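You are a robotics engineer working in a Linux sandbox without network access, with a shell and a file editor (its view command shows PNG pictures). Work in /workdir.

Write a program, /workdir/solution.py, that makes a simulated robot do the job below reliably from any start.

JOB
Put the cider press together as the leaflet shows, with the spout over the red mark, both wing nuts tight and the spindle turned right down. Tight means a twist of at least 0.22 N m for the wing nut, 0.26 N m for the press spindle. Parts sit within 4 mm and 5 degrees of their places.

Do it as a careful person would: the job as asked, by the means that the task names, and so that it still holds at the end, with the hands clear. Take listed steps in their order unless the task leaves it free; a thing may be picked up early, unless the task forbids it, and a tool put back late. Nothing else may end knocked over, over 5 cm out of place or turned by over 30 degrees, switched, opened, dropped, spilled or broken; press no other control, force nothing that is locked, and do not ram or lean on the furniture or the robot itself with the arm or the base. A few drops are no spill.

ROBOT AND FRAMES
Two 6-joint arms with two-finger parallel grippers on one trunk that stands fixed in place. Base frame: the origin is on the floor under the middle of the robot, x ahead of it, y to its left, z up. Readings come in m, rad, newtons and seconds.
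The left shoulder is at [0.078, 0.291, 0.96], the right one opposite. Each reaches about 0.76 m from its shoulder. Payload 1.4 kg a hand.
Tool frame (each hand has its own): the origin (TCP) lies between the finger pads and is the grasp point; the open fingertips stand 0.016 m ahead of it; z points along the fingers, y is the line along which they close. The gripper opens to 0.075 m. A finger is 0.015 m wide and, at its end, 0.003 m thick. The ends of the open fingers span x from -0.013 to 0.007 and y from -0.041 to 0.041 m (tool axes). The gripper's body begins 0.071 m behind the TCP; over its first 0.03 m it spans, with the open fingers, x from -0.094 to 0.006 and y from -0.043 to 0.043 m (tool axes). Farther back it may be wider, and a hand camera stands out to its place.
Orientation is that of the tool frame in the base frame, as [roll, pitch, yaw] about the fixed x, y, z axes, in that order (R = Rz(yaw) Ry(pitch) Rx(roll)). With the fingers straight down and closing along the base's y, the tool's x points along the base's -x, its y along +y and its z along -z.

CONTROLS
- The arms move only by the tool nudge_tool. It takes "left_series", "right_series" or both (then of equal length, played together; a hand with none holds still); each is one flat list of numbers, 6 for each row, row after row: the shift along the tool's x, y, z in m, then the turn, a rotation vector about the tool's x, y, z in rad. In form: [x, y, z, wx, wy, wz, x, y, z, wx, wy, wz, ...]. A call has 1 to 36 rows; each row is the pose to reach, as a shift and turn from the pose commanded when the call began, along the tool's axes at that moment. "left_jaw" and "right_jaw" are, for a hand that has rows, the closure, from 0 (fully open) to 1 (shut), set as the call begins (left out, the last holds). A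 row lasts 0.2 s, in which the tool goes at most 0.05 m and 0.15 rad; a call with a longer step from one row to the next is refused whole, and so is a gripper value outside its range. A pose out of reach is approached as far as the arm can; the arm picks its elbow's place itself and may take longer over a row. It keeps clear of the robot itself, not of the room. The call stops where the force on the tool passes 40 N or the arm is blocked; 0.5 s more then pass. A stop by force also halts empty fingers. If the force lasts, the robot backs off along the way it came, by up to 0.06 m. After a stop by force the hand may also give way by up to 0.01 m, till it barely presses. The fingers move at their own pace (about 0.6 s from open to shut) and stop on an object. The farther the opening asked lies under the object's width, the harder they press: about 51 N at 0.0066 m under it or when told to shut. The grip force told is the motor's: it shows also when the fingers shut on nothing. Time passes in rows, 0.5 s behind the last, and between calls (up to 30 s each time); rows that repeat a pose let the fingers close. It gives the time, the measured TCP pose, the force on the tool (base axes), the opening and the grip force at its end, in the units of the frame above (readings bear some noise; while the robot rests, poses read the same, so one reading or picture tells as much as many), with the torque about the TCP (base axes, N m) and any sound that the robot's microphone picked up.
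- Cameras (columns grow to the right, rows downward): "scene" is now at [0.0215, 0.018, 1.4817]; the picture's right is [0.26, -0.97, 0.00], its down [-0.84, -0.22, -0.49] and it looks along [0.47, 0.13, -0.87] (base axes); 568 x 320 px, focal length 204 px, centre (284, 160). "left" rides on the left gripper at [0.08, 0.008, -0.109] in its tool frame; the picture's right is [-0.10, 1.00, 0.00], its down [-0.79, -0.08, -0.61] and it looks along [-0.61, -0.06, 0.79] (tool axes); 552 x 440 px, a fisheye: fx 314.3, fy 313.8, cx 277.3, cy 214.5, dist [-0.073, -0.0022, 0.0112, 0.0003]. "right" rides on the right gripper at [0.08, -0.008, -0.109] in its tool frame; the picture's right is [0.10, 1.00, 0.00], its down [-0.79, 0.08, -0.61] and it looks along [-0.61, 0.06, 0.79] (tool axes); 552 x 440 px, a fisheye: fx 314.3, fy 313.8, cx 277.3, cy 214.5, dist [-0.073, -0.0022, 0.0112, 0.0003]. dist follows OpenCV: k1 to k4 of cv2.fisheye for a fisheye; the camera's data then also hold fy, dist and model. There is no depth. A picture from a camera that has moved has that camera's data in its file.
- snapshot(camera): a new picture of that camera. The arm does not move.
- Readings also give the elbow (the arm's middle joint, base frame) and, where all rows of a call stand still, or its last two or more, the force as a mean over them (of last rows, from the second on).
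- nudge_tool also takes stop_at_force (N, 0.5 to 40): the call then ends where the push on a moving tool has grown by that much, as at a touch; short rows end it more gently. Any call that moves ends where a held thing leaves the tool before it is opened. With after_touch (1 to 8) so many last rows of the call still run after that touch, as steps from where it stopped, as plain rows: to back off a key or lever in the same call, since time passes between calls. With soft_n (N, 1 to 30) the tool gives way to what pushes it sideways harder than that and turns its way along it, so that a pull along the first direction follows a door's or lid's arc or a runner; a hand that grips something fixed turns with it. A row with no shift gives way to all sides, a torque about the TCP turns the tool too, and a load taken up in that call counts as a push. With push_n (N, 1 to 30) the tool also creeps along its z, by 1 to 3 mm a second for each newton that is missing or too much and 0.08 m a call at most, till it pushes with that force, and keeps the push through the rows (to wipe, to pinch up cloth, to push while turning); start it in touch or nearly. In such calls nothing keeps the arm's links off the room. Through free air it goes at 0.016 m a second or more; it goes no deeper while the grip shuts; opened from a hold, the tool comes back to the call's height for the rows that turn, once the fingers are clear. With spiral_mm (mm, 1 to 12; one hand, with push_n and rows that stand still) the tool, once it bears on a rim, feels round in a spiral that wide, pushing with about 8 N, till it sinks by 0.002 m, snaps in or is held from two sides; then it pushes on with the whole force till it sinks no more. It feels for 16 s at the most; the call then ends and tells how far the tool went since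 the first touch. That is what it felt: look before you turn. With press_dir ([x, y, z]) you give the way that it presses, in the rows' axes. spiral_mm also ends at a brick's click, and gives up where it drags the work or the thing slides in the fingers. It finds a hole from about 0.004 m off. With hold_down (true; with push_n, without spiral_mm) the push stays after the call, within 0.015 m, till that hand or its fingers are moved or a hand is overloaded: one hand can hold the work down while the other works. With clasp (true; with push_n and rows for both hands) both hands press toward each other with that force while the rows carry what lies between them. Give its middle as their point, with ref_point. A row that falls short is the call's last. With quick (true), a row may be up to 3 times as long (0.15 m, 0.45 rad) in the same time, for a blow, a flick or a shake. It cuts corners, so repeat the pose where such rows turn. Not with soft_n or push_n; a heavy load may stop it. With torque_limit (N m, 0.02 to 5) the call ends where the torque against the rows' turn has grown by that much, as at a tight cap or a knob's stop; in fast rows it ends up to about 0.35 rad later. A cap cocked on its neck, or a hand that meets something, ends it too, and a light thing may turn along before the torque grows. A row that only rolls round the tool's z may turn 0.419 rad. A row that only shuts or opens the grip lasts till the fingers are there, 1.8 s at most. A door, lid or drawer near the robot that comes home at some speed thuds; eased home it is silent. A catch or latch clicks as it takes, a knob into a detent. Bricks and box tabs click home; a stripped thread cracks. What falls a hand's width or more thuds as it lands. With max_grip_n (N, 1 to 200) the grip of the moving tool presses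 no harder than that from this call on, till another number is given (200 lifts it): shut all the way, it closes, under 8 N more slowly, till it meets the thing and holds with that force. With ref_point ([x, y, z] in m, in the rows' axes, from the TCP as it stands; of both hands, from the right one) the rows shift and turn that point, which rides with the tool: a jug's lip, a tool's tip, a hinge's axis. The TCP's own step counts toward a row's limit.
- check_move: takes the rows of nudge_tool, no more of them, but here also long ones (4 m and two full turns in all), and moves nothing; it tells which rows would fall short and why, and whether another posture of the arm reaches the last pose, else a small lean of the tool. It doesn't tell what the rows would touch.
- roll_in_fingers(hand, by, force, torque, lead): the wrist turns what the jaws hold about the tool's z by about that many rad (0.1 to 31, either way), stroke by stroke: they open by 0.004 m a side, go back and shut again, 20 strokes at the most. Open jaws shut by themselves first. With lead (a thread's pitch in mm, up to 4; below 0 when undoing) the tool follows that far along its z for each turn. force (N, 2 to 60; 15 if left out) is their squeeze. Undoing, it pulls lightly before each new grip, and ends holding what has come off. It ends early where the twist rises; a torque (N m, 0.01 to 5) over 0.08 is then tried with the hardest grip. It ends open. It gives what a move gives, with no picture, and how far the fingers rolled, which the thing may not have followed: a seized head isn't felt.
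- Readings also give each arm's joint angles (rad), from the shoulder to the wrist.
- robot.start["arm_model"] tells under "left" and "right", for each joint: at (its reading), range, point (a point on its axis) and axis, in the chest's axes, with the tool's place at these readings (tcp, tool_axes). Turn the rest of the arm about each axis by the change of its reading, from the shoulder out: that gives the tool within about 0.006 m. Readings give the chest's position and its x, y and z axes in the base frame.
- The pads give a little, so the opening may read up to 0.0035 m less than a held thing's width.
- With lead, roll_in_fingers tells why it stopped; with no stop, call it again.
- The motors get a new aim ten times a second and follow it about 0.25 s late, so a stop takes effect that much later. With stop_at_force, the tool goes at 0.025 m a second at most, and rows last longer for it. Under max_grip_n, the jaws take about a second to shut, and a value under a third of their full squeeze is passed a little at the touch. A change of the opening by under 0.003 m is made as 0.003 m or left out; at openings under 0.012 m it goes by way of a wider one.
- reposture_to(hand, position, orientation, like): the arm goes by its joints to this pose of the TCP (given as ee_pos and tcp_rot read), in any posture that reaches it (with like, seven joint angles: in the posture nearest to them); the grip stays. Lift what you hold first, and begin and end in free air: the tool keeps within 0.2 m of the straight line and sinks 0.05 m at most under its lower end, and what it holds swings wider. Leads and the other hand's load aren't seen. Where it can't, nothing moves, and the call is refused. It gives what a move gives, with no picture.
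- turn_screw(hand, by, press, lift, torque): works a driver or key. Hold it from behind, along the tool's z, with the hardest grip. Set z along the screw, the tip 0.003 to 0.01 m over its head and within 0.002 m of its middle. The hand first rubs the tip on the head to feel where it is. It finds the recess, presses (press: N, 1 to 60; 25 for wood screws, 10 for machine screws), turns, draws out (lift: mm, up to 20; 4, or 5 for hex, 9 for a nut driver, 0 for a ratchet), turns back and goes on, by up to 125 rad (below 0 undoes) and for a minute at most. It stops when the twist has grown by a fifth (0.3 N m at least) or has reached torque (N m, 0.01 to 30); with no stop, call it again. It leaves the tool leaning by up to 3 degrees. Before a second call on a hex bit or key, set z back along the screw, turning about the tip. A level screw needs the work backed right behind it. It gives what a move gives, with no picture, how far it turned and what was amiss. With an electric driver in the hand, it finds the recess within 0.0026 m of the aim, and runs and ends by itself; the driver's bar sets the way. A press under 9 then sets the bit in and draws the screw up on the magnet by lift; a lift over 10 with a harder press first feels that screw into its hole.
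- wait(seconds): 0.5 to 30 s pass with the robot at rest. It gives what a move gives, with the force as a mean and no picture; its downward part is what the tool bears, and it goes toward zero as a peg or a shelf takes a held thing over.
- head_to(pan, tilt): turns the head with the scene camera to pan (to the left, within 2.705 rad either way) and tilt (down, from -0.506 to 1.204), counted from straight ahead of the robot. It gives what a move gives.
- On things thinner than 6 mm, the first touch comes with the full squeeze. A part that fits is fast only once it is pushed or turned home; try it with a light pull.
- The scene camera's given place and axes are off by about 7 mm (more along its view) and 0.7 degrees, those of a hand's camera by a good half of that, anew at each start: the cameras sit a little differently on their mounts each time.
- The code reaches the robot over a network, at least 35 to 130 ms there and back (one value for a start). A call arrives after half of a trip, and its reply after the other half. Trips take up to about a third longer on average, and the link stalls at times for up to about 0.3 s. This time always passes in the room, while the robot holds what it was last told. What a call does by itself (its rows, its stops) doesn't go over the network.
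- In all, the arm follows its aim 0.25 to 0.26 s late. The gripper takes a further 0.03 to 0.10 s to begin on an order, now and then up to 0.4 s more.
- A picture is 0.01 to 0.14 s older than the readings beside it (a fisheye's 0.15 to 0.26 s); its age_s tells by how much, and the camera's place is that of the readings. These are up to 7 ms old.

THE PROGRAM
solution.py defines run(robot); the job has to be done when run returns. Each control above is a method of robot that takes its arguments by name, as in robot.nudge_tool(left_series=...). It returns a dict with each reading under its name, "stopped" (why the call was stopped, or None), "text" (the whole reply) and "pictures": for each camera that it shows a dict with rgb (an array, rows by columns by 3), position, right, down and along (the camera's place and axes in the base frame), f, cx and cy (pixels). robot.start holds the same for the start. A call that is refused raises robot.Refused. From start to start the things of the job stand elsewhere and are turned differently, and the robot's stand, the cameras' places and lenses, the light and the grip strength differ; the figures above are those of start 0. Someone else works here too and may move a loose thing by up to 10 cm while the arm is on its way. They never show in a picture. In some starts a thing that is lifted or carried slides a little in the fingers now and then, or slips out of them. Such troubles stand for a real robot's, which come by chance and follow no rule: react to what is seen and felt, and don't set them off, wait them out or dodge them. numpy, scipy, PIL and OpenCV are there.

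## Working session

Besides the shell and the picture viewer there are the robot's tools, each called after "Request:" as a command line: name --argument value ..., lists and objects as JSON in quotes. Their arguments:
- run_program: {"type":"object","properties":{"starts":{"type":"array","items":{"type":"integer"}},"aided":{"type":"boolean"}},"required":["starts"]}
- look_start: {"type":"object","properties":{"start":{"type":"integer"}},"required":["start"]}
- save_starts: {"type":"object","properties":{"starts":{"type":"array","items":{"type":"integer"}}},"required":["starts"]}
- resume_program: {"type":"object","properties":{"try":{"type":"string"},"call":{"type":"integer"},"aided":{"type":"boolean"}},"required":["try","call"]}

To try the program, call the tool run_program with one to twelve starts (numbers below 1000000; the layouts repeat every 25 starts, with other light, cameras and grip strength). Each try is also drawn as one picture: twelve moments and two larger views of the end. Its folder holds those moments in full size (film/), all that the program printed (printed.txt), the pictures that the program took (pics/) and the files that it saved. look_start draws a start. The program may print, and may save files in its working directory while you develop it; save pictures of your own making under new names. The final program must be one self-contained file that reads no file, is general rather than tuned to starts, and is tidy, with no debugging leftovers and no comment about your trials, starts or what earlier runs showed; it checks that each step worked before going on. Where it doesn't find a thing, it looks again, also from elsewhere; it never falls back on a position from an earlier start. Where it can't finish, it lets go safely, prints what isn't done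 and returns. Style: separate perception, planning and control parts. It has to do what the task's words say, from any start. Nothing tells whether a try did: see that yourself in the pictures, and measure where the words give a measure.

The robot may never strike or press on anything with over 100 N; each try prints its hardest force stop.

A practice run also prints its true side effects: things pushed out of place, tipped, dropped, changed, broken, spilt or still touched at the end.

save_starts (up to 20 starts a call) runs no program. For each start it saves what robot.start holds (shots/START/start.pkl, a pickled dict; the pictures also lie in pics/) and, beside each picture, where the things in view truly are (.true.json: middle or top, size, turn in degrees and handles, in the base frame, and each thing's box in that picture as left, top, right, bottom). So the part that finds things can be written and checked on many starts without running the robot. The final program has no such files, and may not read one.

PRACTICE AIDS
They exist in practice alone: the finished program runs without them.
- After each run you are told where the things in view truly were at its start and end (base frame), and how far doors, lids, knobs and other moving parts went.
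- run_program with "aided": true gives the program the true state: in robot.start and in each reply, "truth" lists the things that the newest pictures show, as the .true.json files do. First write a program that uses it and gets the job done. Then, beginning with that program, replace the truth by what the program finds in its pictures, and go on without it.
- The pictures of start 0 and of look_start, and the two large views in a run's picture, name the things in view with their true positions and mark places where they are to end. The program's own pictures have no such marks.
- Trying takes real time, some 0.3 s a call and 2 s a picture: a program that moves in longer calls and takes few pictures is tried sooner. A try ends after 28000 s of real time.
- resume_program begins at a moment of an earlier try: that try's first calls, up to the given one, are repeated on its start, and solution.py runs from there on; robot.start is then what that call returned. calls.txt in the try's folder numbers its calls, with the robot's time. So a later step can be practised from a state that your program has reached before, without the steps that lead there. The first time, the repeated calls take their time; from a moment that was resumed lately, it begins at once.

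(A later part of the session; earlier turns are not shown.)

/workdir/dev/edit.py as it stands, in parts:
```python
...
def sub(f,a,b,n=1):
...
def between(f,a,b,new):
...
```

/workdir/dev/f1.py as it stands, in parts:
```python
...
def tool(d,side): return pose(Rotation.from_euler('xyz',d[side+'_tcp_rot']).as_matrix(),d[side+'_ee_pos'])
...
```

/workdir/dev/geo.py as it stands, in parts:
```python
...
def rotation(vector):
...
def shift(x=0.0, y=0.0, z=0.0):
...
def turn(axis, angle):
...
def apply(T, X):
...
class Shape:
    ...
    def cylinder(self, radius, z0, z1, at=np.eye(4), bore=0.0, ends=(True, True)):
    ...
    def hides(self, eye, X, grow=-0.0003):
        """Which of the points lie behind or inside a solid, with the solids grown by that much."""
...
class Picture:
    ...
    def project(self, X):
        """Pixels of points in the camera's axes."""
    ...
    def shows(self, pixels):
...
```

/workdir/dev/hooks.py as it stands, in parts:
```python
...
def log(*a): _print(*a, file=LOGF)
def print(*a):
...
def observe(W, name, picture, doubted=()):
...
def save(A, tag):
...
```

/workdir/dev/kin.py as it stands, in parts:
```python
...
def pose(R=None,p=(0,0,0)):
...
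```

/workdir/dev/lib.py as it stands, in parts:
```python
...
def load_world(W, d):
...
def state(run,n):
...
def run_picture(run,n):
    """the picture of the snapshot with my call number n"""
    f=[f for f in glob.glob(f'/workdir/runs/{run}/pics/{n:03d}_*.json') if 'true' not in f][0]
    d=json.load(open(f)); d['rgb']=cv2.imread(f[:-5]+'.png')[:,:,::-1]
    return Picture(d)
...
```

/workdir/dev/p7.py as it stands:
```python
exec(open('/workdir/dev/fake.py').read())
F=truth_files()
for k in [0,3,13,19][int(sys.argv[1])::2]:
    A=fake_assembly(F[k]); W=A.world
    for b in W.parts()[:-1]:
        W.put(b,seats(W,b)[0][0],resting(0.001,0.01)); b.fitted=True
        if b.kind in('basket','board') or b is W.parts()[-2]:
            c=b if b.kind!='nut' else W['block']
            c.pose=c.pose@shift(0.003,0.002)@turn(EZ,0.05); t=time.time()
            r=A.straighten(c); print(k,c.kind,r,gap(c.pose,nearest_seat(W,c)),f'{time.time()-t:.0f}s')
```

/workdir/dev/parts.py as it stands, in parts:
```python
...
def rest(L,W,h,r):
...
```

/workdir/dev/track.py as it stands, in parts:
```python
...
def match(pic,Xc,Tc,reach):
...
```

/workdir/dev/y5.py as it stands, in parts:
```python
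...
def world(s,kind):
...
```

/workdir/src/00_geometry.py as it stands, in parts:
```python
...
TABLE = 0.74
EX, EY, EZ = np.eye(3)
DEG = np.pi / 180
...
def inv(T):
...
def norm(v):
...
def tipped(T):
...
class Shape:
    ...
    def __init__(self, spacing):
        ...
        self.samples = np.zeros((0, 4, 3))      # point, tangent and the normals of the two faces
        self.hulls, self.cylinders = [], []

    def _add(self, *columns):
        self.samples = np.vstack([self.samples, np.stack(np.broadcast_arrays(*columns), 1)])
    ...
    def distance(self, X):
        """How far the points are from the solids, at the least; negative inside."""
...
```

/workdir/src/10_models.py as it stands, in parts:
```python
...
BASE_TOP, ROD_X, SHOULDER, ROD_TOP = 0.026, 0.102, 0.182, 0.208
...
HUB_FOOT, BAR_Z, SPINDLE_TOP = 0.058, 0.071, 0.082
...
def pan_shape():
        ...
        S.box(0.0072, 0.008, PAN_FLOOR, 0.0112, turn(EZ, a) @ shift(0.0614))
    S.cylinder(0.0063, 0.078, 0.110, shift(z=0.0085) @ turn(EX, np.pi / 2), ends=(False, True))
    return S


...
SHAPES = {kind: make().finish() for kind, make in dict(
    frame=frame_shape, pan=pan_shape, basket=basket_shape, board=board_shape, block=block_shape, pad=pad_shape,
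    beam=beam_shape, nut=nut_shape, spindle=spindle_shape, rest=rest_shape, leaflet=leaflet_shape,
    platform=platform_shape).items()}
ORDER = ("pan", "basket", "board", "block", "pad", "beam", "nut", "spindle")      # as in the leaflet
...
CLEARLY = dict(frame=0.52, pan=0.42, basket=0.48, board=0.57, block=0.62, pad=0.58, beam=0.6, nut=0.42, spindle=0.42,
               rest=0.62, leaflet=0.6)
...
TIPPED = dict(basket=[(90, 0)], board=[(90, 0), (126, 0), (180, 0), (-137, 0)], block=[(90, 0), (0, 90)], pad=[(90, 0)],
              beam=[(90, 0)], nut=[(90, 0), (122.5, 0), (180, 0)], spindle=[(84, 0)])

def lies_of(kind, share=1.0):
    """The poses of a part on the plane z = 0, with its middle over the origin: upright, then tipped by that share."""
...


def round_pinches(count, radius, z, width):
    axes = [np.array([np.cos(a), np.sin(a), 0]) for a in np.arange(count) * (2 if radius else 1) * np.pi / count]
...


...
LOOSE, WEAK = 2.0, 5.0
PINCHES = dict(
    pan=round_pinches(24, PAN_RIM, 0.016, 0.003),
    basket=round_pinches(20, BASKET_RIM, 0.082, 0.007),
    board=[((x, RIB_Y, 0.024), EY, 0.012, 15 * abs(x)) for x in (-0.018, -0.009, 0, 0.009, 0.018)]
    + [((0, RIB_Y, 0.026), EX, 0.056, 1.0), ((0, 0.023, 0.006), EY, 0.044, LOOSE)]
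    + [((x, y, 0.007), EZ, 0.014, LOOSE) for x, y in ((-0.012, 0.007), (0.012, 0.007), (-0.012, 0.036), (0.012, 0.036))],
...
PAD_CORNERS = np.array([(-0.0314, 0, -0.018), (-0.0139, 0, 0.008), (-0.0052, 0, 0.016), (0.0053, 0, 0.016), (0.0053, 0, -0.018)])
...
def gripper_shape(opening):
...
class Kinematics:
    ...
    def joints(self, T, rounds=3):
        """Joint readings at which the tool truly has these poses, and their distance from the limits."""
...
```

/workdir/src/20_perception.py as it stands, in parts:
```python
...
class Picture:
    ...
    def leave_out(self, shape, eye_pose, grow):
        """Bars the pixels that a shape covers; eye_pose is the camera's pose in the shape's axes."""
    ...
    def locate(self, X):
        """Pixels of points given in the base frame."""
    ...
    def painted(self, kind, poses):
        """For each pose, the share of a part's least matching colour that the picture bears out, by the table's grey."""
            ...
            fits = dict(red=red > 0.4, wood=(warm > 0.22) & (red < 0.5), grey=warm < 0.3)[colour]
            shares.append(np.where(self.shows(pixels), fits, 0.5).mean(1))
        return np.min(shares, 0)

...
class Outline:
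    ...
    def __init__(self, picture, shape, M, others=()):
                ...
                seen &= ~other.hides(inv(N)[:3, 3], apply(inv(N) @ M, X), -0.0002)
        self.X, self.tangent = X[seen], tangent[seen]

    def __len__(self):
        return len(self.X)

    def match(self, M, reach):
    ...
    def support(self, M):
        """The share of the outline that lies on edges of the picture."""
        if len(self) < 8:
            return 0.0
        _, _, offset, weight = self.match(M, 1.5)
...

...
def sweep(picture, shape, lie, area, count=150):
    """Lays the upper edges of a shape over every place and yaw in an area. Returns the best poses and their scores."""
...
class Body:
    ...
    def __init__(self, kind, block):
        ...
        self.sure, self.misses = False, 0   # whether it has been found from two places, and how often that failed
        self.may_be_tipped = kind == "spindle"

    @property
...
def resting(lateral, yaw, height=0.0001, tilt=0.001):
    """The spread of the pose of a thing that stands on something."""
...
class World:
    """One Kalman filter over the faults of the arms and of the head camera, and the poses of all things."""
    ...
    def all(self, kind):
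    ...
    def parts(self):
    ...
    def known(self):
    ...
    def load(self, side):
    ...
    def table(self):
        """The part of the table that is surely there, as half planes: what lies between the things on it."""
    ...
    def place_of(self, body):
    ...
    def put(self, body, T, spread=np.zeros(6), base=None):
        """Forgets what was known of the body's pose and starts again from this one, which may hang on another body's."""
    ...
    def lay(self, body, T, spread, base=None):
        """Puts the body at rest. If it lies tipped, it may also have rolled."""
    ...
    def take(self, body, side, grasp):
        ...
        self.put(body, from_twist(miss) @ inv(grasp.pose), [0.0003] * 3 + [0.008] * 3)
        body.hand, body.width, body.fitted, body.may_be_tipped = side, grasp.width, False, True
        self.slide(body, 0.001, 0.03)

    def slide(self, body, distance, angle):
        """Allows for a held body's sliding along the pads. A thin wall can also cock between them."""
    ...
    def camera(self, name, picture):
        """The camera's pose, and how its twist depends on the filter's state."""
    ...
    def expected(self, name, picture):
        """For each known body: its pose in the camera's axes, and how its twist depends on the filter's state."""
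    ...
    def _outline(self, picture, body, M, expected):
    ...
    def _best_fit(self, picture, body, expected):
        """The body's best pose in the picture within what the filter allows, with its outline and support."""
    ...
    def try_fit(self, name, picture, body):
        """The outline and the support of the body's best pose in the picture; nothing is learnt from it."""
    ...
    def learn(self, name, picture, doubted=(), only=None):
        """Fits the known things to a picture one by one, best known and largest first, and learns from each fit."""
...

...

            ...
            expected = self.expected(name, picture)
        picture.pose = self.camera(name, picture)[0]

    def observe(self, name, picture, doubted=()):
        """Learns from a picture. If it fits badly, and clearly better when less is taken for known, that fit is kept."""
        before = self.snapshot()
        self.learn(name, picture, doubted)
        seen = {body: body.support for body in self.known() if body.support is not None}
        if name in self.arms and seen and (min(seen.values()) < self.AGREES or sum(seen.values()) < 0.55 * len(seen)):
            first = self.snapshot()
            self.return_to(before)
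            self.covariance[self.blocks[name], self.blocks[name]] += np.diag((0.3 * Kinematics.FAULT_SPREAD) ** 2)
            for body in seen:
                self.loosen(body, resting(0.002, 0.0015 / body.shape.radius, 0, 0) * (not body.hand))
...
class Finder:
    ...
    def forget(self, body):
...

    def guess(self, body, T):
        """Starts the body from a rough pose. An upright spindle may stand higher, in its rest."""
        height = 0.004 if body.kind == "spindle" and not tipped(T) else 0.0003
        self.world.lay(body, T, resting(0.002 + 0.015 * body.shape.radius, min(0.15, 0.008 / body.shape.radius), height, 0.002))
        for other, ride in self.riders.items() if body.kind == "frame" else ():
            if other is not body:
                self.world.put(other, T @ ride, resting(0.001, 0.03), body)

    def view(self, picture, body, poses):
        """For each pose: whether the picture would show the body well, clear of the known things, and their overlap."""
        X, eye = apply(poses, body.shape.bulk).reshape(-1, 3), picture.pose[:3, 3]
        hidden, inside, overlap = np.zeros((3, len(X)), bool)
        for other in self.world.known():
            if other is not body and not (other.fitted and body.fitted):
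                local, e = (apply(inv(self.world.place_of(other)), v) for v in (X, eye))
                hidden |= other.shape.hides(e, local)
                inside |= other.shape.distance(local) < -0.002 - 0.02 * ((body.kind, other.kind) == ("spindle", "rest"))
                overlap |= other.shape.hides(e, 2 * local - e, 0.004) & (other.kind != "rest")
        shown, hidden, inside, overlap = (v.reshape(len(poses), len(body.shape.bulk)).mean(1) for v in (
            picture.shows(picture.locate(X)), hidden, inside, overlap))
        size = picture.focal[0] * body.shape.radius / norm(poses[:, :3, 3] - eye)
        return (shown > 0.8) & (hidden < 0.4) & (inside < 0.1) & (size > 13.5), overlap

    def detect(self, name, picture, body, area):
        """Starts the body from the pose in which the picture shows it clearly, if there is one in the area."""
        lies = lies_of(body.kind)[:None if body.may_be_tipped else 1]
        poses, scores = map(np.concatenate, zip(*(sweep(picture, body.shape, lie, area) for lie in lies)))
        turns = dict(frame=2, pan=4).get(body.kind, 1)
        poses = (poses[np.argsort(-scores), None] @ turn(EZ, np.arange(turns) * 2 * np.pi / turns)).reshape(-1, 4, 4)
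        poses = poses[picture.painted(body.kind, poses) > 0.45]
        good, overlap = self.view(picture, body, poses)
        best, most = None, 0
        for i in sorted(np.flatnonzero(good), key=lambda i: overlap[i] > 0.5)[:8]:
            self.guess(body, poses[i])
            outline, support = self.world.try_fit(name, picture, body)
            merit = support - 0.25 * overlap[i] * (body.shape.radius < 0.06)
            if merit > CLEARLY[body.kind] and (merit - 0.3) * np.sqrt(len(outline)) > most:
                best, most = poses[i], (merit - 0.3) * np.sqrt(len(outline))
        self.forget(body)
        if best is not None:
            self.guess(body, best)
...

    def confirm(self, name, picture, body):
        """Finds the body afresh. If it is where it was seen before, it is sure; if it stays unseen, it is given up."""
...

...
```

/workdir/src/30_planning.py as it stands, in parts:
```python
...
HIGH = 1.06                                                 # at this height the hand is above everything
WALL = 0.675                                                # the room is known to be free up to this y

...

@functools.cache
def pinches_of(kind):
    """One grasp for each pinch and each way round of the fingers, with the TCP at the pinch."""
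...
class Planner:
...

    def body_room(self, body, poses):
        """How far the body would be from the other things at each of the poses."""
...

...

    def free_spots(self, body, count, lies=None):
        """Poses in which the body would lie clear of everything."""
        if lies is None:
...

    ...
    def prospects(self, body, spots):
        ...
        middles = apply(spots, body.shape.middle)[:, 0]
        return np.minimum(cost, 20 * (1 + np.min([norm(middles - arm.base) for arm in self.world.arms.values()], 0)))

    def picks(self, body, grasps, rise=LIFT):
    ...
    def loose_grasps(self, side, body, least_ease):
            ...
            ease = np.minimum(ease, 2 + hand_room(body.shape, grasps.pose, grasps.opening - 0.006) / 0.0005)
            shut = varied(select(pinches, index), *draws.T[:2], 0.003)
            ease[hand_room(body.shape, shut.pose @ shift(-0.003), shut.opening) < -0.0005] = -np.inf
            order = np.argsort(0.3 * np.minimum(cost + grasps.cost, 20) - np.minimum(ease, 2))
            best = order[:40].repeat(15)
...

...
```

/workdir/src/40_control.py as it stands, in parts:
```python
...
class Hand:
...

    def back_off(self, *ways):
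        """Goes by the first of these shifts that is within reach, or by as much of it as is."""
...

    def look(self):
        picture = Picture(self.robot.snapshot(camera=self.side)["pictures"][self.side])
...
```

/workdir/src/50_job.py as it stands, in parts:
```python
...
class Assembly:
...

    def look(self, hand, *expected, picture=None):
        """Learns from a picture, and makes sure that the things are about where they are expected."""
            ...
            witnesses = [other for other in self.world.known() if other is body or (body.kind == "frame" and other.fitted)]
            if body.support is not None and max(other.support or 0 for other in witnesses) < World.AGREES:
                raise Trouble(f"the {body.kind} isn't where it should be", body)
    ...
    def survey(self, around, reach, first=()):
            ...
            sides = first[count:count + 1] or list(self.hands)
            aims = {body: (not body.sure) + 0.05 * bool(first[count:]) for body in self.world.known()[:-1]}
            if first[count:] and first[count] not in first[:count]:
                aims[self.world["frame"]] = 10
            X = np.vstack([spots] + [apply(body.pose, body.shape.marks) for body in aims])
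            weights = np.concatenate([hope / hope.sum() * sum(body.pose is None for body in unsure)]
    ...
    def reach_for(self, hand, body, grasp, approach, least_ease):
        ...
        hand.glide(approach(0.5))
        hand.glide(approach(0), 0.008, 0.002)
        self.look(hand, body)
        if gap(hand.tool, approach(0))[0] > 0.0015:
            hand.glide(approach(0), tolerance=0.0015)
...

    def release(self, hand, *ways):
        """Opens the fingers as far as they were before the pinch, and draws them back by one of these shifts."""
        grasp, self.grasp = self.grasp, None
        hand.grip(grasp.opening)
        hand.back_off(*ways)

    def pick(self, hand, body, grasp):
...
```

```bash
cd /workdir && cat > dev/u2.py <<'E'
exec(open('/workdir/dev/lib.py').read())
rows=[]
for run in sorted(glob.glob('runs/030_*')):
    run=run[5:]
    ns=sorted(int(os.path.basename(f)[:-4]) for f in glob.glob(f'runs/{run}/state/[0-9]*.pkl'))
    ns=[n for n in ns if 11<n<130]+[n for n in ns if n>=130][::12]
    for n in ns:
        d,name,dou=pickle.load(open(f'runs/{run}/state/{n:03d}.pkl','rb')); W=load_world(World(),d); pan=W['pan']
        if pan.pose is None or name=='scene' or (run.endswith('155') and n>600): continue
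        pic=run_picture(run,n); pic.leave_out(gripper_shape(W.openings[name]),W.mounts[name],0.0015)
        W.observe(name,pic,[W.bodies[i] for i in dou])
        if (pan.support or 0)<0.33: continue
        ex=W.expected(name,pic); M=ex[pan][0]
        if run.endswith('165') and n>20: M=M@turn(EZ,np.pi)
        r=[]
        for k in range(4):
            N=M@turn(EZ,k*np.pi/2); o=W._outline(pic,pan,N,ex); m=o.X[:,1]<-0.082; o.X,o.tangent=o.X[m],o.tangent[m]
            r+= [len(o),o.support(N), o.match(N,3)[3].mean() if len(o)>=8 else 0]
        rows.append([int(run[-3:]),n,norm(M[:3,3]),pan.support,bool(pan.hand),pan.fitted]+r)
np.save('cache/spout.npy',np.array(rows))
E
time python dev/u2.py; python - <<'E'
import numpy as np
np.set_printoptions(precision=2,suppress=True,linewidth=170)
R=np.load('/workdir/cache/spout.npy'); print(len(R))
for nm,sel in (('free',(R[:,4]==0)&(R[:,5]==0)),('held',R[:,4]==1),('fitted',R[:,5]==1)):
    r=R[sel]; t=r[r[:,6]>=25]; f=np.vstack([r[r[:,6+3*k]>=25][:,7+3*k:9+3*k] for k in (1,2,3)])
    print(nm,len(r),len(t),'true',np.percentile(t[:,7],[0,2,10,50]),np.percentile(t[:,8],[0,2,10,50]),'false',np.percentile(f[:,0],[50,90,98,100]),np.percentile(f[:,1],[50,90,98,100]))
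E
```

```text
Traceback (most recent call last):
  File "/workdir/dev/u2.py", line 10, in <module>
    pic=run_picture(run,n); pic.leave_out(gripper_shape(W.openings[name]),W.mounts[name],0.0015)
  File "<string>", line 46, in run_picture
IndexError: list index out of range

real	0m0.309s
user	0m0.483s
sys	0m0.028s
Traceback (most recent call last):
  File "<stdin>", line 3, in <module>
FileNotFoundError: [Errno 2] No such file or directory: '/workdir/cache/spout.npy'
```

```bash
cd /workdir && for r in runs/030_*; do echo $r $(ls $r/pics | wc -l) $(ls $r/ov | wc -l); done; ls runs/030_start151/pics | head -30 | tr '\n' ' '; ls runs/030_start151/pics | tail -8 | tr '\n' ' '; df -h /workdir | tail -1; du -sh runs
```

```text
runs/030_start151 308 147
runs/030_start155 480 233
runs/030_start160 426 206
runs/030_start161 552 269
runs/030_start165 356 171
runs/030_start166 356 171
runs/030_start167 408 197
runs/030_start170 406 196
runs/030_start172 254 120
runs/030_start173 446 216
000_left.json 000_left.png 000_right.json 000_right.png 000_scene.json 000_scene.png 003_left.json 003_left.png 004_left.json 004_left.png 005_right.json 005_right.png 008_right.json 008_right.png 011_scene.json 011_scene.png 014_right.json 014_right.png 017_right.json 017_right.png 020_right.json 020_right.png 024_left.json 024_left.png 027_left.json 027_left.png 030_left.json 030_left.png 033_left.json 033_left.png 683_left.json 683_left.png 690_left.json 690_left.png 697_left.json 697_left.png 704_left.json 704_left.png /dev/vda        252G  5.8G   76G   8% /
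4.3G	runs
```

```bash
cd /workdir && ls runs/030_start151/state | head -12 | tr '\n' ' '; ls runs/030_start151/state | grep '^[0-9]' | tail -3 | tr '\n' ' ';  head -16 runs/030_start151/calls.txt | tr '\n' ';'; echo; for r in runs/030_*; do echo $r $(comm -23 <(ls $r/state | grep '^[0-9]' | cut -d. -f1 | sort) <(ls $r/pics | cut -d_ -f1 | sort -u) | wc -l); done; head -5 runs/030_start151/log.txt | cut -c1-100
```

```text
010.pkl 012.pkl 014.pkl 016.pkl 019.pkl 021.pkl 023.pkl 025.pkl 028.pkl 031.pkl 033.pkl 037.pkl 633.pkl 640.pkl 647.pkl 1 2.5 s nudge_tool;2 4.7 s nudge_tool;3 4.8 s snapshot;4 4.9 s snapshot;5 5.2 s snapshot;6 6.9 s nudge_tool;7 7.0 s snapshot;8 8.5 s head_to;9 9.6 s wait;10 9.7 s snapshot;11 21.0 s nudge_tool;12 21.1 s snapshot;13 28.7 s nudge_tool;14 28.8 s snapshot;15 38.8 s nudge_tool;16 38.9 s snapshot;
runs/030_start151 119
runs/030_start155 168
runs/030_start160 155
runs/030_start161 212
runs/030_start165 139
runs/030_start166 138
runs/030_start167 144
runs/030_start170 135
runs/030_start172 83
runs/030_start173 161
#1 2s l n9 [  0.3   0.5 -70.1] [ -2.5  -7.7 -43.2] {'jaw': 0.0} F [ 1  1 -1] M [0.07, 0.04, -0.02] w
#2 5s r n8 [ -0.1  -0.3 -36.6] [ 1.9 -7.5 34.1] {'jaw': 0.0} F [ 4 -1  2] M [-0.04, 0.0, -0.01] w 74
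#6 7s r n5 [ 10.1 -73.8 -21.5] [ 3.  -5.  16.7] {'jaw': 0.0} F [-1  0 -2] M [-0.04, 0.02, 0.05] w 74
  see#10 pla0.88 0.0s
> search #10 scene fLpbbrbb..... [  3   1 149] (6s)
```

```bash
cd /workdir && python - <<'E'
s=open('dev/lib.py').read()
old="""    f=[f for f in glob.glob(f'/workdir/runs/{run}/pics/{n:03d}_*.json') if 'true' not in f][0]
"""
new="""    calls=[int(l.split()[0]) for l in open(f'/workdir/runs/{run}/calls.txt') if 'snapshot' in l]
    f=sorted((f for f in glob.glob(f'/workdir/runs/{run}/pics/*.json') if 'true' not in f),key=lambda f:int(os.path.basename(f).split('_')[0]))[-len(calls):][calls.index(n)]
"""
assert old in s
s=s.replace(old,new)+'''def seen(run,n):
    """world before the picture, camera name, picture, doubted"""
    d,name,dou=pickle.load(open(f'/workdir/runs/{run}/state/{n:03d}.pkl','rb')); W=load_world(World(),d); pic=run_picture(run,n)
    if name!='scene': pic.leave_out(gripper_shape(W.openings[name]),W.mounts[name],0.0015)
    return W,name,pic,[W.bodies[i] for i in dou]
def looks(run): return sorted(int(os.path.basename(f)[:-4]) for f in glob.glob(f'/workdir/runs/{run}/state/[0-9]*.pkl'))
'''
open('dev/lib.py','w').write(s)
E
time python dev/u2.py; cat > dev/u3.py <<'E'
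import numpy as np
np.set_printoptions(precision=2,suppress=True,linewidth=170)
R=np.load('/workdir/cache/spout.npy'); print(len(R))
for nm,sel in (('free',(R[:,4]==0)&(R[:,5]==0)),('held',R[:,4]==1),('fitted',R[:,5]==1)):
    r=R[sel]; t=r[r[:,6]>=25]; f=np.vstack([r[r[:,6+3*k]>=25][:,7+3*k:9+3*k] for k in (1,2,3)])
    print(nm,len(r),len(t),'true',np.percentile(t[:,7],[0,2,10,50]),np.percentile(t[:,8],[0,2,10,50]),'false',np.percentile(f[:,0],[50,90,98,100]),np.percentile(f[:,1],[50,90,98,100]))
E
python dev/u3.py
```

```text
418
free 69 48 true [0.01 0.02 0.17 0.46] [0.04 0.06 0.56 0.83] false [0.02 0.05 0.13 0.17] [0.05 0.16 0.31 0.77]
held 124 43 true [0.34 0.38 0.4  0.47] [0.61 0.61 0.62 0.72] false [0.03 0.1  0.16 0.17] [0.08 0.32 0.38 0.42]
fitted 225 136 true [0.09 0.2  0.25 0.46] [0.51 0.6  0.73 0.89] false [0.11 0.26 0.34 0.42] [0.44 0.74 0.82 0.86]
real	4m33.468s
user	5m27.685s
sys	0m19.839s
```

```bash
cd /workdir && cat > dev/u4.py <<'E'
import re,glob,collections,numpy as np
S=collections.defaultdict(list)
for f in sorted(glob.glob('/workdir/runs/029_*/log.txt')+glob.glob('/workdir/runs/030_*/log.txt')):
    run=f.split('/')[-2]; streak=collections.Counter(); out=[]
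    for l in open(f):
        m=re.match(r'\s+see#(\d+) (.*)',l)
        if not m: continue
        n=int(m[1])
        if run=='030_start155' and n>604: break
        best={}
        for k,h,s in re.findall(r'([a-z]{3})(\*?)(\d\.\d\d)',m[2]):
            S[k+h].append(float(s)); best[k]=min(best.get(k,1),float(s))
        for k,s in best.items():
            streak[k]=streak[k]+1 if s<0.3 else 0
            if streak[k]==3: out.append(f'{k}@{n}')
    print(run,out)
for k,v in sorted(S.items()): print(k,len(v),np.percentile(v,[0.3,1,3,10,50]).round(2))
E
python dev/u4.py; grep -h "PRINT Try" runs/0{21,22,27,29,30}_*/log.txt | sort | uniq -c | sort -rn | head -40
```

```text
029_start152 []
029_start153 []
029_start157 ['spi@599', 'pad@844', 'pad@905']
029_start159 []
029_start162 []
029_start163 []
029_start168 ['spi@235', 'spi@463', 'spi@525', 'spi@601']
029_start169 ['boa@372']
029_start171 []
029_start174 []
030_start151 ['boa@596']
030_start155 ['spi@48']
030_start160 ['spi@289', 'spi@299', 'spi@315']
030_start161 []
030_start165 []
030_start166 []
030_start167 ['nut@332']
030_start170 []
030_start172 []
030_start173 []
bas 2282 [0.29 0.39 0.43 0.48 0.55]
bas* 146 [0.48 0.49 0.5  0.52 0.56]
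bea 2449 [0.44 0.53 0.61 0.68 0.79]
bea* 119 [0.58 0.59 0.61 0.67 0.83]
blo 1929 [0.37 0.42 0.5  0.59 0.73]
blo* 84 [0.6  0.61 0.61 0.67 0.74]
boa 3323 [0.25 0.34 0.44 0.54 0.69]
boa* 318 [0.54 0.55 0.59 0.63 0.73]
fra 3159 [0.34 0.41 0.46 0.52 0.63]
lea 2383 [0.34 0.39 0.45 0.61 0.87]
nut 3009 [0.06 0.24 0.36 0.44 0.56]
nut* 263 [0.36 0.4  0.45 0.5  0.6 ]
pad 1322 [0.2  0.27 0.41 0.52 0.65]
pad* 98 [0.51 0.51 0.52 0.58 0.66]
pan 2337 [0.3  0.36 0.42 0.5  0.62]
pan* 198 [0.43 0.45 0.47 0.49 0.56]
pla 20 [0.73 0.74 0.76 0.79 0.9 ]
res 2223 [0.47 0.54 0.64 0.73 0.85]
spi 1949 [0.16 0.19 0.28 0.37 0.5 ]
spi* 96 [0.42 0.43 0.45 0.48 0.57]
     30 PRINT Trying again: not found: nut.
     27 PRINT Trying again: the nut isn't where it should be.
     24 PRINT Trying again: no hand gets at the spindle.
     19 PRINT Trying again: not found: board.
     18 PRINT Trying again: the spindle isn't where it should be.
     14 PRINT Trying again: not found: spindle.
     11 PRINT Trying again: the board isn't where it should be.
      8 PRINT Trying again: the fingers didn't get the spindle.
      6 PRINT Trying again: the spindle calls for another grasp.
      6 PRINT Trying again: the pan isn't where it should be.
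      6 PRINT Trying again: a pose is out of the right arm's reach.
      5 PRINT Trying again: the left hand met something.
      4 PRINT Trying again: the pad slipped out of the fingers.
      4 PRINT Trying again: not found: basket.
      3 PRINT Trying again: the block slipped out of the fingers.
      3 PRINT Trying again: the block isn't where it should be.
      3 PRINT Trying again: the basket slipped out of the fingers.
      3 PRINT Trying again: the basket isn't where it should be.
      3 PRINT Trying again: a pose is out of the left arm's reach.
      2 PRINT Trying again: the pan slipped out of the fingers.
      2 PRINT Trying again: the beam slipped out of the fingers.
      1 PRINT Trying again: the spindle slipped out of the fingers.
      1 PRINT Trying again: the right hand met something.
      1 PRINT Trying again: the left arm was stopped on its way: the arm fell short.
      1 PRINT Trying again: the frame isn't where it should be.
      1 PRINT Trying again: the board slipped out of the fingers.
```

```bash
cd /workdir && cat > dev/u5.py <<'E'
exec(open('/workdir/dev/lib.py').read())
out=[]
for run in sorted(glob.glob('runs/030_*')):
    run=run[5:]
    for n in looks(run):
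        d,name,dou=pickle.load(open(f'runs/{run}/state/{n:03d}.pkl','rb'))
        if 9 not in dou or (run.endswith('155') and n>604): continue
        W,name,pic,dou=seen(run,n); b=W['spindle']
        W.observe(name,pic,dou)
        if b.support is None: continue
        ex=W.expected(name,pic); M,o,s=W._best_fit(pic,b,ex)
        px,nn,off,w=o.match(M,1.5); sc=w*np.exp(-.5*(off/.7)**2)
        X=o.X; r=np.hypot(X[:,0],X[:,1]); ax=np.abs(o.tangent[:,2])>.99
        part=np.select([(X[:,2]<.0011),(X[:,2]<HUB_FOOT-1e-4),np.abs(X[:,0])>.0379,np.abs(X[:,0])>.013,X[:,2]<HUB_FOOT+1e-4,X[:,2]>SPINDLE_TOP-1e-4,X[:,2]>SPINDLE_TOP-.0019],range(7),7)
        p2,n2,o4,w4=o.match(M,4); c=pic.project(apply(M,X*np.where(part[:,None]==3,[1,0,0],[0,0,1])+(part==3)[:,None]*BAR_Z*EZ)); sg=np.sign(((p2-c)*n2).sum(1)); mm=o4*sg*norm(apply(M,X))/314*1e3
        out.append([int(run[-3:]),n,bool(b.hand),b.fitted,norm(apply(M,b.shape.middle)),b.support]+[sc[part==k].mean() if (part==k).sum()>3 else np.nan for k in range(8)]+[(part==k).sum() for k in range(8)]+[np.median(mm[(part==k)&(w4>.3)]) if ((part==k)&(w4>.3)).sum()>3 else np.nan for k in range(8)])
R=np.array(out); np.save('cache/spi.npy',R)
print('tip shank barend bar hubfoot top hubtop hubside')
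for nm,sel in (('free',(R[:,2]==0)&(R[:,3]==0)),('held',R[:,2]==1)):
    print(nm,sel.sum(),np.percentile(R[sel,5],[0,5,20,50]),np.nanmean(R[sel,6:14],0),np.mean(R[sel,14:22],0).round(),np.nanmedian(R[sel,22:],0))
E
time python dev/u5.py 2>&1 | tail -5
```

```text
tip shank barend bar hubfoot top hubtop hubside
free 68 [0.323 0.39  0.433 0.503] [0.294 0.451 0.338 0.419 0.616 0.659 0.597 0.533] [17. 61. 18. 49. 43. 31. 53. 25.] [-0.101 -0.024 -0.088 -0.071 -0.089  0.059  0.049 -0.121]
held 42 [0.424 0.433 0.509 0.567] [0.503 0.568 0.273 0.326 0.54  0.751 0.665 0.661] [ 6. 11. 19. 63. 10. 62. 68. 21.] [-0.031  0.147 -0.294 -0.013 -0.036  0.079  0.021 -0.029]
real	1m6.359s
user	1m16.390s
sys	0m5.668s
```

```bash
cd /workdir && cat > dev/u1.py <<'E'
exec(open('/workdir/dev/lib.py').read())
import re
for f in sorted(glob.glob('runs/0[23][790]_*/log.txt')):
    run=f.split('/')[1]; L=open(f).read().split('\n'); mode=None
    for i,l in enumerate(L):
        if re.match(r'> (haul|transfer) spindle [lr] w14',l): mode=l
        m=re.match(r'\s+see#(\d+)',l)
        if m: last=int(m[1])
        if mode and "'jaw': 1.0" in l:
            w=float(re.search(r' w ([\d.]+)',l)[1]); W=state(run,last); side='left' if mode.split()[3]=='l' else 'right'
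            if W['spindle'].pose is not None:
                G=inv(W['spindle'].pose)@W.tool(side)
                rim=np.linspace(PAD_CORNERS[:-1],PAD_CORNERS[1:],20).reshape(-1,3); P=apply(G,np.vstack([rim+0.007*EY,rim-0.007*EY]))
                c=apply(G,np.zeros(3)); P=P-(c-[0,0,c[2]])@G[:3,1]*G[:3,1]
                hub=np.maximum(np.hypot(P[:,0],P[:,1])-0.0128,HUB_FOOT-P[:,2]).min()
                print(run[4:],last,mode.split()[1][:4],w,'room %.1f'%(hub*1e3),'tcp z %.0f'%(c[2]*1e3),'x.z %.2f z.z %.2f'%(G[2,0],G[2,2]))
            mode=None
        if 'PRINT' in l: mode=None
E
python dev/u1.py | sort -k6 -n | head -24
```

```text
start153 599 haul 12.6 room -3.8 tcp z 55 x.z 0.76 z.z -0.60
start174 504 haul 24.8 room -3.8 tcp z 47 x.z -0.99 z.z 0.16
start135 630 tran 12.5 room -2.9 tcp z 56 x.z 0.87 z.z -0.50
start167 742 tran 12.6 room -2.0 tcp z 54 x.z 0.87 z.z -0.50
start168 768 haul 24.9 room -2.0 tcp z 44 x.z -0.96 z.z 0.25
start174 530 tran 12.8 room -2.0 tcp z 54 x.z 0.87 z.z -0.50
start127 89 haul 12.6 room -1.8 tcp z 44 x.z -0.93 z.z 0.35
start153 612 tran 12.6 room -1.8 tcp z 55 x.z 0.87 z.z -0.50
start163 652 tran 12.7 room -1.8 tcp z 55 x.z 0.87 z.z -0.50
start140 626 tran 12.5 room -1.3 tcp z 43 x.z -0.92 z.z 0.38
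start159 547 tran 12.9 room -1.3 tcp z 41 x.z 0.51 z.z -0.86
start161 850 haul 12.6 room -1.3 tcp z 43 x.z -0.89 z.z 0.45
start170 609 tran 12.7 room -1.3 tcp z 54 x.z 0.86 z.z -0.51
start171 646 tran 12.6 room -1.3 tcp z 54 x.z 0.87 z.z -0.50
start136 734 tran 12.7 room -1.2 tcp z 54 x.z 0.87 z.z -0.50
start148 721 tran 12.5 room -1.2 tcp z 54 x.z 0.87 z.z -0.50
start159 530 tran 12.6 room -1.2 tcp z 46 x.z 0.61 z.z -0.80
start151 498 tran 12.5 room -0.8 tcp z 54 x.z 0.86 z.z -0.50
start161 187 haul 24.8 room -0.8 tcp z 43 x.z -0.91 z.z 0.41
start161 111 haul 24.8 room -0.6 tcp z 42 x.z -0.89 z.z 0.46
start161 837 haul 21.2 room -0.1 tcp z 39 x.z -0.98 z.z -0.18
start130 642 tran 12.8 room -0.0 tcp z 51 x.z 0.93 z.z -0.38
start161 171 haul 24.8 room -0.0 tcp z 42 x.z -0.92 z.z 0.40
start152 713 tran 12.7 room 0.2 tcp z 52 x.z 0.92 z.z -0.39
```

```bash
cd /workdir && cat dev/edit.py && cat > dev/ed1.py <<'E'
exec(open('/workdir/dev/edit.py').read())
# pads' long edge
sub(L,'''@functools.cache
def pinches_of(kind):''','''def shuts_freely(shape, grasps):
    """Whether the pads' long edges, with some play, stay clear of the shape's wider parts."""
    edge = np.linspace(PAD_CORNERS[:2], PAD_CORNERS[1:3], 8).reshape(-1, 3) - 0.0035 * EX
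    points = apply(grasps.pose @ shift(y=np.outer((-1, 1), grasps.width / 2 + 0.002)), edge)
    return (shape.distance(points.reshape(-1, 3)) > 0).reshape(points.shape[:-1]).all((0, 2))


@functools.cache
def pinches_of(kind):''')
sub(L,'''            shut = varied(select(pinches, index), *draws.T[:2], 0.003)
            ease[hand_room(body.shape, shut.pose @ shift(-0.003), shut.opening) < -0.0005] = -np.inf
''','''            ease[~shuts_freely(body.shape, varied(select(pinches, index), *draws.T[:3]))] = -np.inf
''')
E
python dev/ed1.py; cat > dev/u1.py <<'E'
exec(open('/workdir/dev/lib.py').read())
for k in PINCHES:
    for b in (LOOSE,WEAK):
        g=grasps_of(k,b); ok=shuts_freely(SHAPES[k],g); print(k,b,len(ok),ok.sum(),end=' | ')
    print()
E
python dev/u1.py
```

```text
import re
def sub(f,a,b,n=1):
    s=open(f).read(); assert s.count(a)>=1,(f,a[:60]); assert n!=1 or s.count(a)==1,(f,a[:60],s.count(a)); open(f,'w').write(s.replace(a,b))
def between(f,a,b,new):
    s=open(f).read(); i=s.index(a); j=s.index(b,i) if b else len(s); open(f,'w').write(s[:i]+new+s[j:])
G,M,P,L,C,J=['/workdir/src/'+n for n in ('00_geometry.py','10_models.py','20_perception.py','30_planning.py','40_control.py','50_job.py')]
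pan 2.0 760 532 | pan 5.0 912 684 | 
basket 2.0 480 200 | basket 5.0 480 200 | 
board 2.0 344 328 | board 5.0 1213 1187 | 
block 2.0 850 850 | block 5.0 4220 4220 | 
pad 2.0 2064 2064 | pad 5.0 4608 4608 | 
beam 2.0 742 742 | beam 5.0 2050 2050 | 
nut 2.0 786 766 | nut 5.0 2724 2652 | 
spindle 2.0 1412 1412 | spindle 5.0 8414 7864 | 
```

```bash
cd /workdir && grep -n "may_be_tipped\|on_table\|back_off\|lies_of" src/*.py dev/fake.py dev/p3.py dev/p7.py dev/d6.py | cut -c1-170; cat > dev/ed1.py <<'E'
exec(open('/workdir/dev/edit.py').read())
# telltale
sub(G,'''        self.hulls, self.cylinders = [], []
''','''        self.hulls, self.cylinders = [], []
        self.telltale = None                    # the middle of a small feature that alone shows which way it faces
''')
sub(M,'''    S.cylinder(0.0063, 0.078, 0.110, shift(z=0.0085) @ turn(EX, np.pi / 2), ends=(False, True))
''','''    S.cylinder(0.0063, 0.078, 0.110, shift(z=0.0085) @ turn(EX, np.pi / 2), ends=(False, True))
    S.telltale = (0, -0.097, 0.0085)
''')
sub(P,'''        self.X, self.tangent = X[seen], tangent[seen]

''','''        self.X, self.tangent = X[seen], tangent[seen]
        near = np.flatnonzero(norm(self.X - shape.telltale) < 0.015) if shape.telltale else []
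        self.telltale = near if len(near) > 24 else None        # the samples on the shape's telltale, if that is in view

''')
sub(P,'''        """The share of the outline that lies on edges of the picture."""
        if len(self) < 8:
''','''        """The share of the outline that lies on edges of the picture; none if the telltale is missing."""
        if len(self) < 8 or (self.telltale is not None and self.match(M, 3)[3][self.telltale].mean() < 0.4):
''')
sub(P,"fits, 0.5).mean(1))","fits, 0.4).mean(1))")
# propped lies
between(M,'def lies_of(','def round_pinches','''def grounded(kind, turns):
    """The poses of a part that is turned so, touches the plane z = 0 and has its middle over the origin."""
    shape = SHAPES[kind]
    return np.array([shift(*-apply(T, shape.middle)[:2], -min(apply(T, shape.samples[:, 0])[:, 2].min(), 0)) @ T for T in turns])


def lies_of(kind, share=1.0):
    """The ways in which a part lies on the table: upright, then tipped by that share."""
    return grounded(kind, pose(rotation([(share * x * DEG, share * y * DEG, 0) for x, y in [(0, 0)] + TIPPED.get(kind, [])])))


def all_lies_of(kind):
    """The ways in which a part lies on the table, with one side on something else, or wholly on the frame's base."""
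    lies, slants = lies_of(kind), np.array([-28, -14, 14, 28]) * DEG
    slanted = [slant @ pose(lie[:3, :3]) for lie in lies for axis in (EX, EY) for slant in turn(axis, slants)]
    return np.vstack([lies, grounded(kind, slanted), shift(z=BASE_TOP) @ lies])


def propped(kind, T):
    """Whether a part in that lie would need more than the table under it."""
    return (np.abs((shift(z=-TABLE) @ T)[..., None, 2, :] - lies_of(kind)[:, 2]) @ [1, 1, 1, 10]).min(-1) > 0.15


''')
sub(P,'''        self.may_be_tipped = kind == "spindle"
''','''        self.lies = lies_of(kind)[:None if kind == "spindle" else 1]     # the lies in which it is looked for
''')
sub(P,"body.hand, body.width, body.fitted, body.may_be_tipped = side, grasp.width, False, True","body.hand, body.width, body.fitted, body.lies = side, grasp.width, False, lies_of(body.kind)")
between(P,'    def guess(self','    def confirm(','''    def guess(self, body, T):
        """Starts the body from a rough pose. An upright spindle may stand higher, in its rest."""
        lateral, yaw = 0.002 + 0.015 * body.shape.radius, min(0.15, 0.008 / body.shape.radius)
        height = 0.004 if propped(body.kind, T) or (body.kind == "spindle" and not tipped(T)) else 0.0003
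        self.world.lay(body, T, resting(lateral, yaw, height, 0.08 if propped(body.kind, T) else 0.002))
        for other, ride in self.riders.items() if body.kind == "frame" else ():
            if other is not body:
                self.world.put(other, T @ ride, resting(0.001, 0.03), body)

    def view(self, picture, body, poses):
        """For each pose: whether the picture would show the body well, how much of it overlaps the known things there,
        and whether it would touch one."""
        X, eye = apply(poses, body.shape.bulk).reshape(-1, 3), picture.pose[:3, 3]
        (hidden, overlap), distance = np.zeros((2, len(X)), bool), np.full(len(X), np.inf)
        for other in self.world.known():
            if other is not body and not (other.fitted and body.fitted):
                local, e = (apply(inv(self.world.place_of(other)), v) for v in (X, eye))
                hidden |= other.shape.hides(e, local)
                distance = np.minimum(distance, other.shape.distance(local) + 0.02 * ((body.kind, other.kind) == ("spindle", "rest")))
                overlap |= other.shape.hides(e, 2 * local - e, 0.004) & (other.kind != "rest")
        shown, hidden, inside, overlap, touching = (v.reshape(len(poses), len(body.shape.bulk)).mean(1) for v in (
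            picture.shows(picture.locate(X)), hidden, distance < -0.002, overlap, distance < 0.006))
        size = picture.focal[0] * body.shape.radius / norm(poses[:, :3, 3] - eye)
        return (shown > 0.8) & (hidden < 0.4) & (inside < 0.1) & (size > 13.5), overlap, touching > 0

    def detect(self, name, picture, body, area):
        """Starts the body from the pose in which the picture shows it clearly, if there is one in the area."""
        poses, scores = map(np.concatenate, zip(*(sweep(picture, body.shape, lie, area) for lie in body.lies)))
        turns = dict(frame=2, pan=4).get(body.kind, 1)
        poses = (poses[np.argsort(-scores)[:1500], None] @ turn(EZ, np.arange(turns) * 2 * np.pi / turns)).reshape(-1, 4, 4)
        poses = poses[picture.painted(body.kind, poses) > 0.45]
        good, overlap, touching = self.view(picture, body, poses)
        aloft = propped(body.kind, poses)
        doubt = np.where(aloft, 0.06, 0.25 * overlap * (body.shape.radius < 0.06))
        order = sorted(np.flatnonzero(good & (touching | ~aloft)), key=lambda i: overlap[i] > 0.5 and not aloft[i])
        best, most = None, 0
        for i in order[:8 + len(body.lies) // 2]:
            self.guess(body, poses[i])
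            outline, support = self.world.try_fit(name, picture, body)
            merit = (support - doubt[i]) * (outline.telltale is not None or not body.shape.telltale)
            if merit > CLEARLY[body.kind] and (merit - 0.3) * np.sqrt(len(outline)) > most:
                best, most = poses[i], (merit - 0.3) * np.sqrt(len(outline))
        self.forget(body)
        if best is not None:
            self.guess(body, best)
            self.world.learn(name, picture, only=[body])
        return best is not None

''')
# a frame that is missed three times running
sub(P,'''                picture.pose = self.camera(name, picture)[0]


class Finder''','''                picture.pose = self.camera(name, picture)[0]
        self._watch(self["frame"])

    @staticmethod
    def _watch(body):
        """A body that three pictures running fail to show in its place has to be found anew."""
        if body.sure and body.support is not None:
            body.misses = (body.misses + 1) * (body.support < 0.3)
            body.sure = body.misses < 3


class Finder''')
sub(J,'''            aims = {body: (not body.sure) + 0.05 * bool(first[count:]) for body in self.world.known()[:-1]}
            if first[count:] and first[count] not in first[:count]:
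                aims[self.world["frame"]] = 10
''','''            for body in unsure if count == len(first) + 5 else ():
                body.lies = all_lies_of(body.kind) if body.kind in ORDER else body.lies
            new_hand = count < len(first) and first[count] not in first[:count]
            aims = {body: (not body.sure) + 0.05 * (count < len(first)) + 10 * (new_hand and body.kind == "frame")
                    for body in self.world.known()[:-1]}
''')
# second look
sub(J,'''    def look(self, hand, *expected, picture=None):''','''    def look(self, hand, *expected, picture=None, least=World.AGREES):''')
sub(J,"for other in witnesses) < World.AGREES:","for other in witnesses) < least:")
sub(J,'''        hand.glide(approach(0), 0.008, 0.002)
        self.look(hand, body)
''','''        hand.glide(approach(0), 0.008, 0.002)
        self.look(hand, body, least=0.25)
''')
# way out
sub(L,'''    def body_room(self''','''    def way_out(self, side, ways):
        """The one of these shifts of the tool along which the arm has the most room."""
        stations = pose(p=np.array(ways)[:, None] * [[0.5], [1]]) @ self.world.tool(side)
        return ways[self.judge(side, stations, self.world.openings[side], [])[0].argmax()]

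    def body_room(self''')
between(C,'    def back_off','    def look(self)','''    def back_off(self, way):
        """Goes by that shift, or by as much of it as is within reach."""
        for share in (1, 0.6, 0.3):
            T = pose(p=share * way) @ self.tool
            if self.arm.joints(T)[1] > 0.01:
                self.slide(T, 0.012)
                return self.trim()

''')
sub(J,'''    def release(self, hand, *ways):
        """Opens the fingers as far as they were before the pinch, and draws them back by one of these shifts."""
        grasp, self.grasp = self.grasp, None
        hand.grip(grasp.opening)
        hand.back_off(*ways)
''','''    def release(self, hand, rise=None):
        """Opens the fingers as far as they were before the pinch. They rise that far, or else leave by the freer way."""
        grasp, self.grasp = self.grasp, None
        hand.grip(grasp.opening)
        hand.back_off(rise * EZ if rise else self.planner.way_out(hand.side, [-BACK * hand.tool[:3, 2], LIFT * EZ]))
''')
E
python dev/ed1.py; grep -n "release(" src/*.py
```

```text
src/10_models.py:178:def lies_of(kind, share=1.0):
src/20_perception.py:262:        self.may_be_tipped = kind == "spindle"
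src/20_perception.py:351:        body.hand, body.width, body.fitted, body.may_be_tipped = side, grasp.width, False, True
src/20_perception.py:567:        lies = lies_of(body.kind)[:None if body.may_be_tipped else 1]
src/30_planning.py:285:    def on_table(self, body, poses):
src/30_planning.py:293:            lies = lies_of(body.kind)[:None if body.kind == "spindle" or tipped(self.world.place_of(body)) else 1]
src/30_planning.py:297:        poses = poses[self.on_table(body, poses)]
src/30_planning.py:304:        lies = np.vstack([lies_of(body.kind, share)[1:] for share in (0, 0.25, 0.45, 0.7, 1)])
src/30_planning.py:402:        good = np.flatnonzero(np.isfinite(cost) & self.on_table(body, ways[:, -1] @ body.pose))[:400]
src/40_control.py:112:    def back_off(self, *ways):
src/50_job.py:131:        hand.back_off(*ways)
src/50_job.py:129:    def release(self, hand, rise=None):
src/50_job.py:161:        self.release(hand, LIFT * EZ)
src/50_job.py:218:        self.release(hand, -BACK * hand.tool[:3, 2])
src/50_job.py:273:        self.release(hand, -BACK * hand.tool[:3, 2])
src/50_job.py:341:        self.release(hand, CLEAR * EZ)
src/50_job.py:373:            self.release(hand, -BACK * hand.tool[:3, 2], LIFT * EZ)
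src/50_job.py:427:            self.release(hand, LIFT * EZ)
```

```bash
cd /workdir && cat > dev/ed1.py <<'E'
exec(open('/workdir/dev/edit.py').read())
sub(J,"self.release(hand, LIFT * EZ)","self.release(hand, LIFT)",2)
sub(J,"self.release(hand, CLEAR * EZ)","self.release(hand, CLEAR)")
sub(J,"self.release(hand, -BACK * hand.tool[:3, 2], LIFT * EZ)","self.release(hand)")
sub(J,"self.release(hand, -BACK * hand.tool[:3, 2])","self.release(hand)",2)
sub(J,"They rise that far, or else leave by the freer way.","They rise that far, or else leave by a free way.")
sub(J,"self.planner.way_out(hand.side, [-BACK * hand.tool[:3, 2], LIFT * EZ])","self.planner.way_out(hand.side)")
between(L,'    def way_out','    def body_room','''    def way_out(self, side):
        """The shift by which the hand leaves a thing: back along the fingers, or straight up if that is freer."""
        tool = self.world.tool(side)
        ways = np.array([-BACK * tool[:3, 2], LIFT * EZ])
        ease = self.judge(side, pose(p=ways[:, None] * [[0.5], [1]]) @ tool, self.world.openings[side], [])[0]
        return ways[np.minimum(ease + [0.3, 0], 1).argmax()]

''')
between(L,'    def on_table','    def free_spots','''    def inset(self, body, poses):
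        """How far the body would lie within that part of the table which is surely there."""
        points = apply(poses, body.shape.bulk)[..., :2]
        return -np.max([(points @ edge[:2]).max(-1) + edge[2] for edge in self.world.table()], 0)

''')
sub(L,'''        poses = poses[self.on_table(body, poses)]
        free = np.minimum(self.body_room(body, poses), 0.04)
        order = np.argsort(-free + self.rng.uniform(0, 0.015, len(free)))
''','''        poses = poses[self.inset(body, poses) > 0]
        free = np.minimum(self.body_room(body, poses), 0.04)
        order = np.argsort(-free - 0.4 * np.minimum(self.inset(body, poses), VERGE) + self.rng.uniform(0, 0.015, len(free)))
''')
sub(L,'''        """Poses in which the body would lie clear of everything."""''','''        """Poses in which the body would lie clear of everything; first those that are far from it and from the verge."""''')
sub(L,"np.isfinite(cost) & self.on_table(body, ways[:, -1] @ body.pose))","np.isfinite(cost) & (self.inset(body, ways[:, -1] @ body.pose) > 0))")
sub(L,'''        return np.minimum(cost, 20 * (1 + np.min([norm(middles - arm.base) for arm in self.world.arms.values()], 0)))
''','''        cost = np.minimum(cost, 20 * (1 + np.min([norm(middles - arm.base) for arm in self.world.arms.values()], 0)))
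        return cost + 50 * np.maximum(VERGE - self.inset(body, spots), 0)
''')
sub(L,'''WALL = 0.675 ''','''VERGE = 0.06                                                # parts are best laid this far from the table's edge
WALL = 0.675 ''')
E
python dev/ed1.py; cat dev/d6.py | head -50; cat par.sh dev/p3.py
```

```text
"""survey from stored pictures, no truth"""
exec(open('/workdir/dev/d1.py').read())
S0=start_data(0); nominal={k:inv(read_tool(S0,k))@Picture(S0['pictures'][k]).given for k in ('left','right')}
for s in ([int(a) for a in sys.argv[2:]] or STARTS)[int(sys.argv[1])::2]:
    r=glob.glob(f'/workdir/runs/00[78]_start{s}')[0]; L=pickle.load(open(r+'/log.pkl','rb')); t=time.time()
    truth,_,mounts,_=pickle.load(open(f'/workdir/cache/cal{s}.pkl','rb')); W=World(); F=Finder(W); W.mounts=mounts; hist=[]; offs=[]
    for i in [3,9,15,14,10,11,8,4,5,7]:
        c=L[i][0]; p=Picture(L[i][1])
        if c!='scene':
            W.arm_moved(c,W.arms[c].ideal_joints(p.given@inv(nominal[c]))[0],OPEN); p.leave_out(gripper_shape(OPEN),W.mounts[c],0.0015)
        F.search(c,p)
        def err(b): return min(b.shape.apart(inv(T)@truth_frame@inv(W['frame'].pose)@b.pose) for k,T in truth if k==b.kind) if b.kind!='frame' else max(0,gap(b.pose,truth_frame)[1]/10)
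        truth_frame=[T for k,T in truth if k=='frame'][0]
        if i in (3,9,15) and W['frame'].pose is not None: offs.append((W['frame'].pose-truth_frame)[:2,3]*1e3)
        def code(b):
            if b.pose is None: return '.'
            e=err(b); ch=b.kind[0].upper() if b.sure else b.kind[0]
            return ch if e<0.012 else '!' if b.sure else '?'
        hist.append(''.join(map(code,W.bodies[:-1]))+'' )
        if all(b.sure for b in W.bodies): break
    print(s,*hist,f'{time.time()-t:.0f}s',*[round(1e3*err(b)) for b in W.known()[:-1]],*np.round(offs+[(W['frame'].pose-truth_frame)[:2,3]*1e3]).astype(int),flush=True)
#!/bin/bash
# runs a dev script twice (arg 0 and 1) in parallel
export OMP_NUM_THREADS=1 OPENBLAS_NUM_THREADS=1; cd /workdir
timeout 570 python3 $1 0 "${@:2}" > /tmp/a0 2>&1 & timeout 570 python3 $1 1 "${@:2}" > /tmp/a1 2>&1; wait; cat /tmp/a0 /tmp/a1
exec(open('/workdir/dev/fake.py').read())
import traceback,builtins,resource
F=truth_files(); args=sys.argv[2:]; screws='s' in args; only=[a for a in args if a.isalpha() and a!='s']
for k in ([int(a) for a in args if a.isdigit()] or sorted(F))[int(sys.argv[1])::2]:
    A=fake_assembly(F[k]); W=A.world; t=time.time(); out=[]; A.get_ready=lambda:0; A.survey=lambda *a:0
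    def print(*a):
        if A.log[-1:]!=[m:='!'+a[0][14:40]] and 'together' not in a[0]: A.log.append(m)
    if not screws: A.screw_down=lambda b:True
    keep=A.keep_at
    def keep_at(task,b,n):
        A.log.clear(); t1=time.time(); A.strokes=0
        try:
            if only and b.kind not in only and task==A.fit: raise Trouble('skip')
            keep(task,b,n)
        except Exception as e:
            if not isinstance(e,Trouble): traceback.print_exc(limit=-3)
            A.log.append('X'); W.put(b,seats(W,b)[0][0],resting(0.001,0.01)); b.fitted=True
            for h in A.hands.values(): A.robot.T[h.side]=h.arm.overhead(0.22,0.5*h.arm.sign,1.06); h._read(A.robot.reply()); h.aim=h.reading
        if (not only or b.kind in only) and task!=A.straighten: out.append((b.kind[:3] if task==A.fit else 'early')+' '+''.join(A.log)+(f'+{A.strokes}' if A.strokes>1 else '')+(f'({time.time()-t1:.0f}s)' if time.time()-t1>8 else ''))
    A.keep_at=keep_at; A.build()
    builtins.print(k,'|'.join(out),f'{time.time()-t:.0f}s sim {A.robot.t:.0f}s',flush=True)
builtins.print("rss",resource.getrusage(0).ru_maxrss//1024)
```

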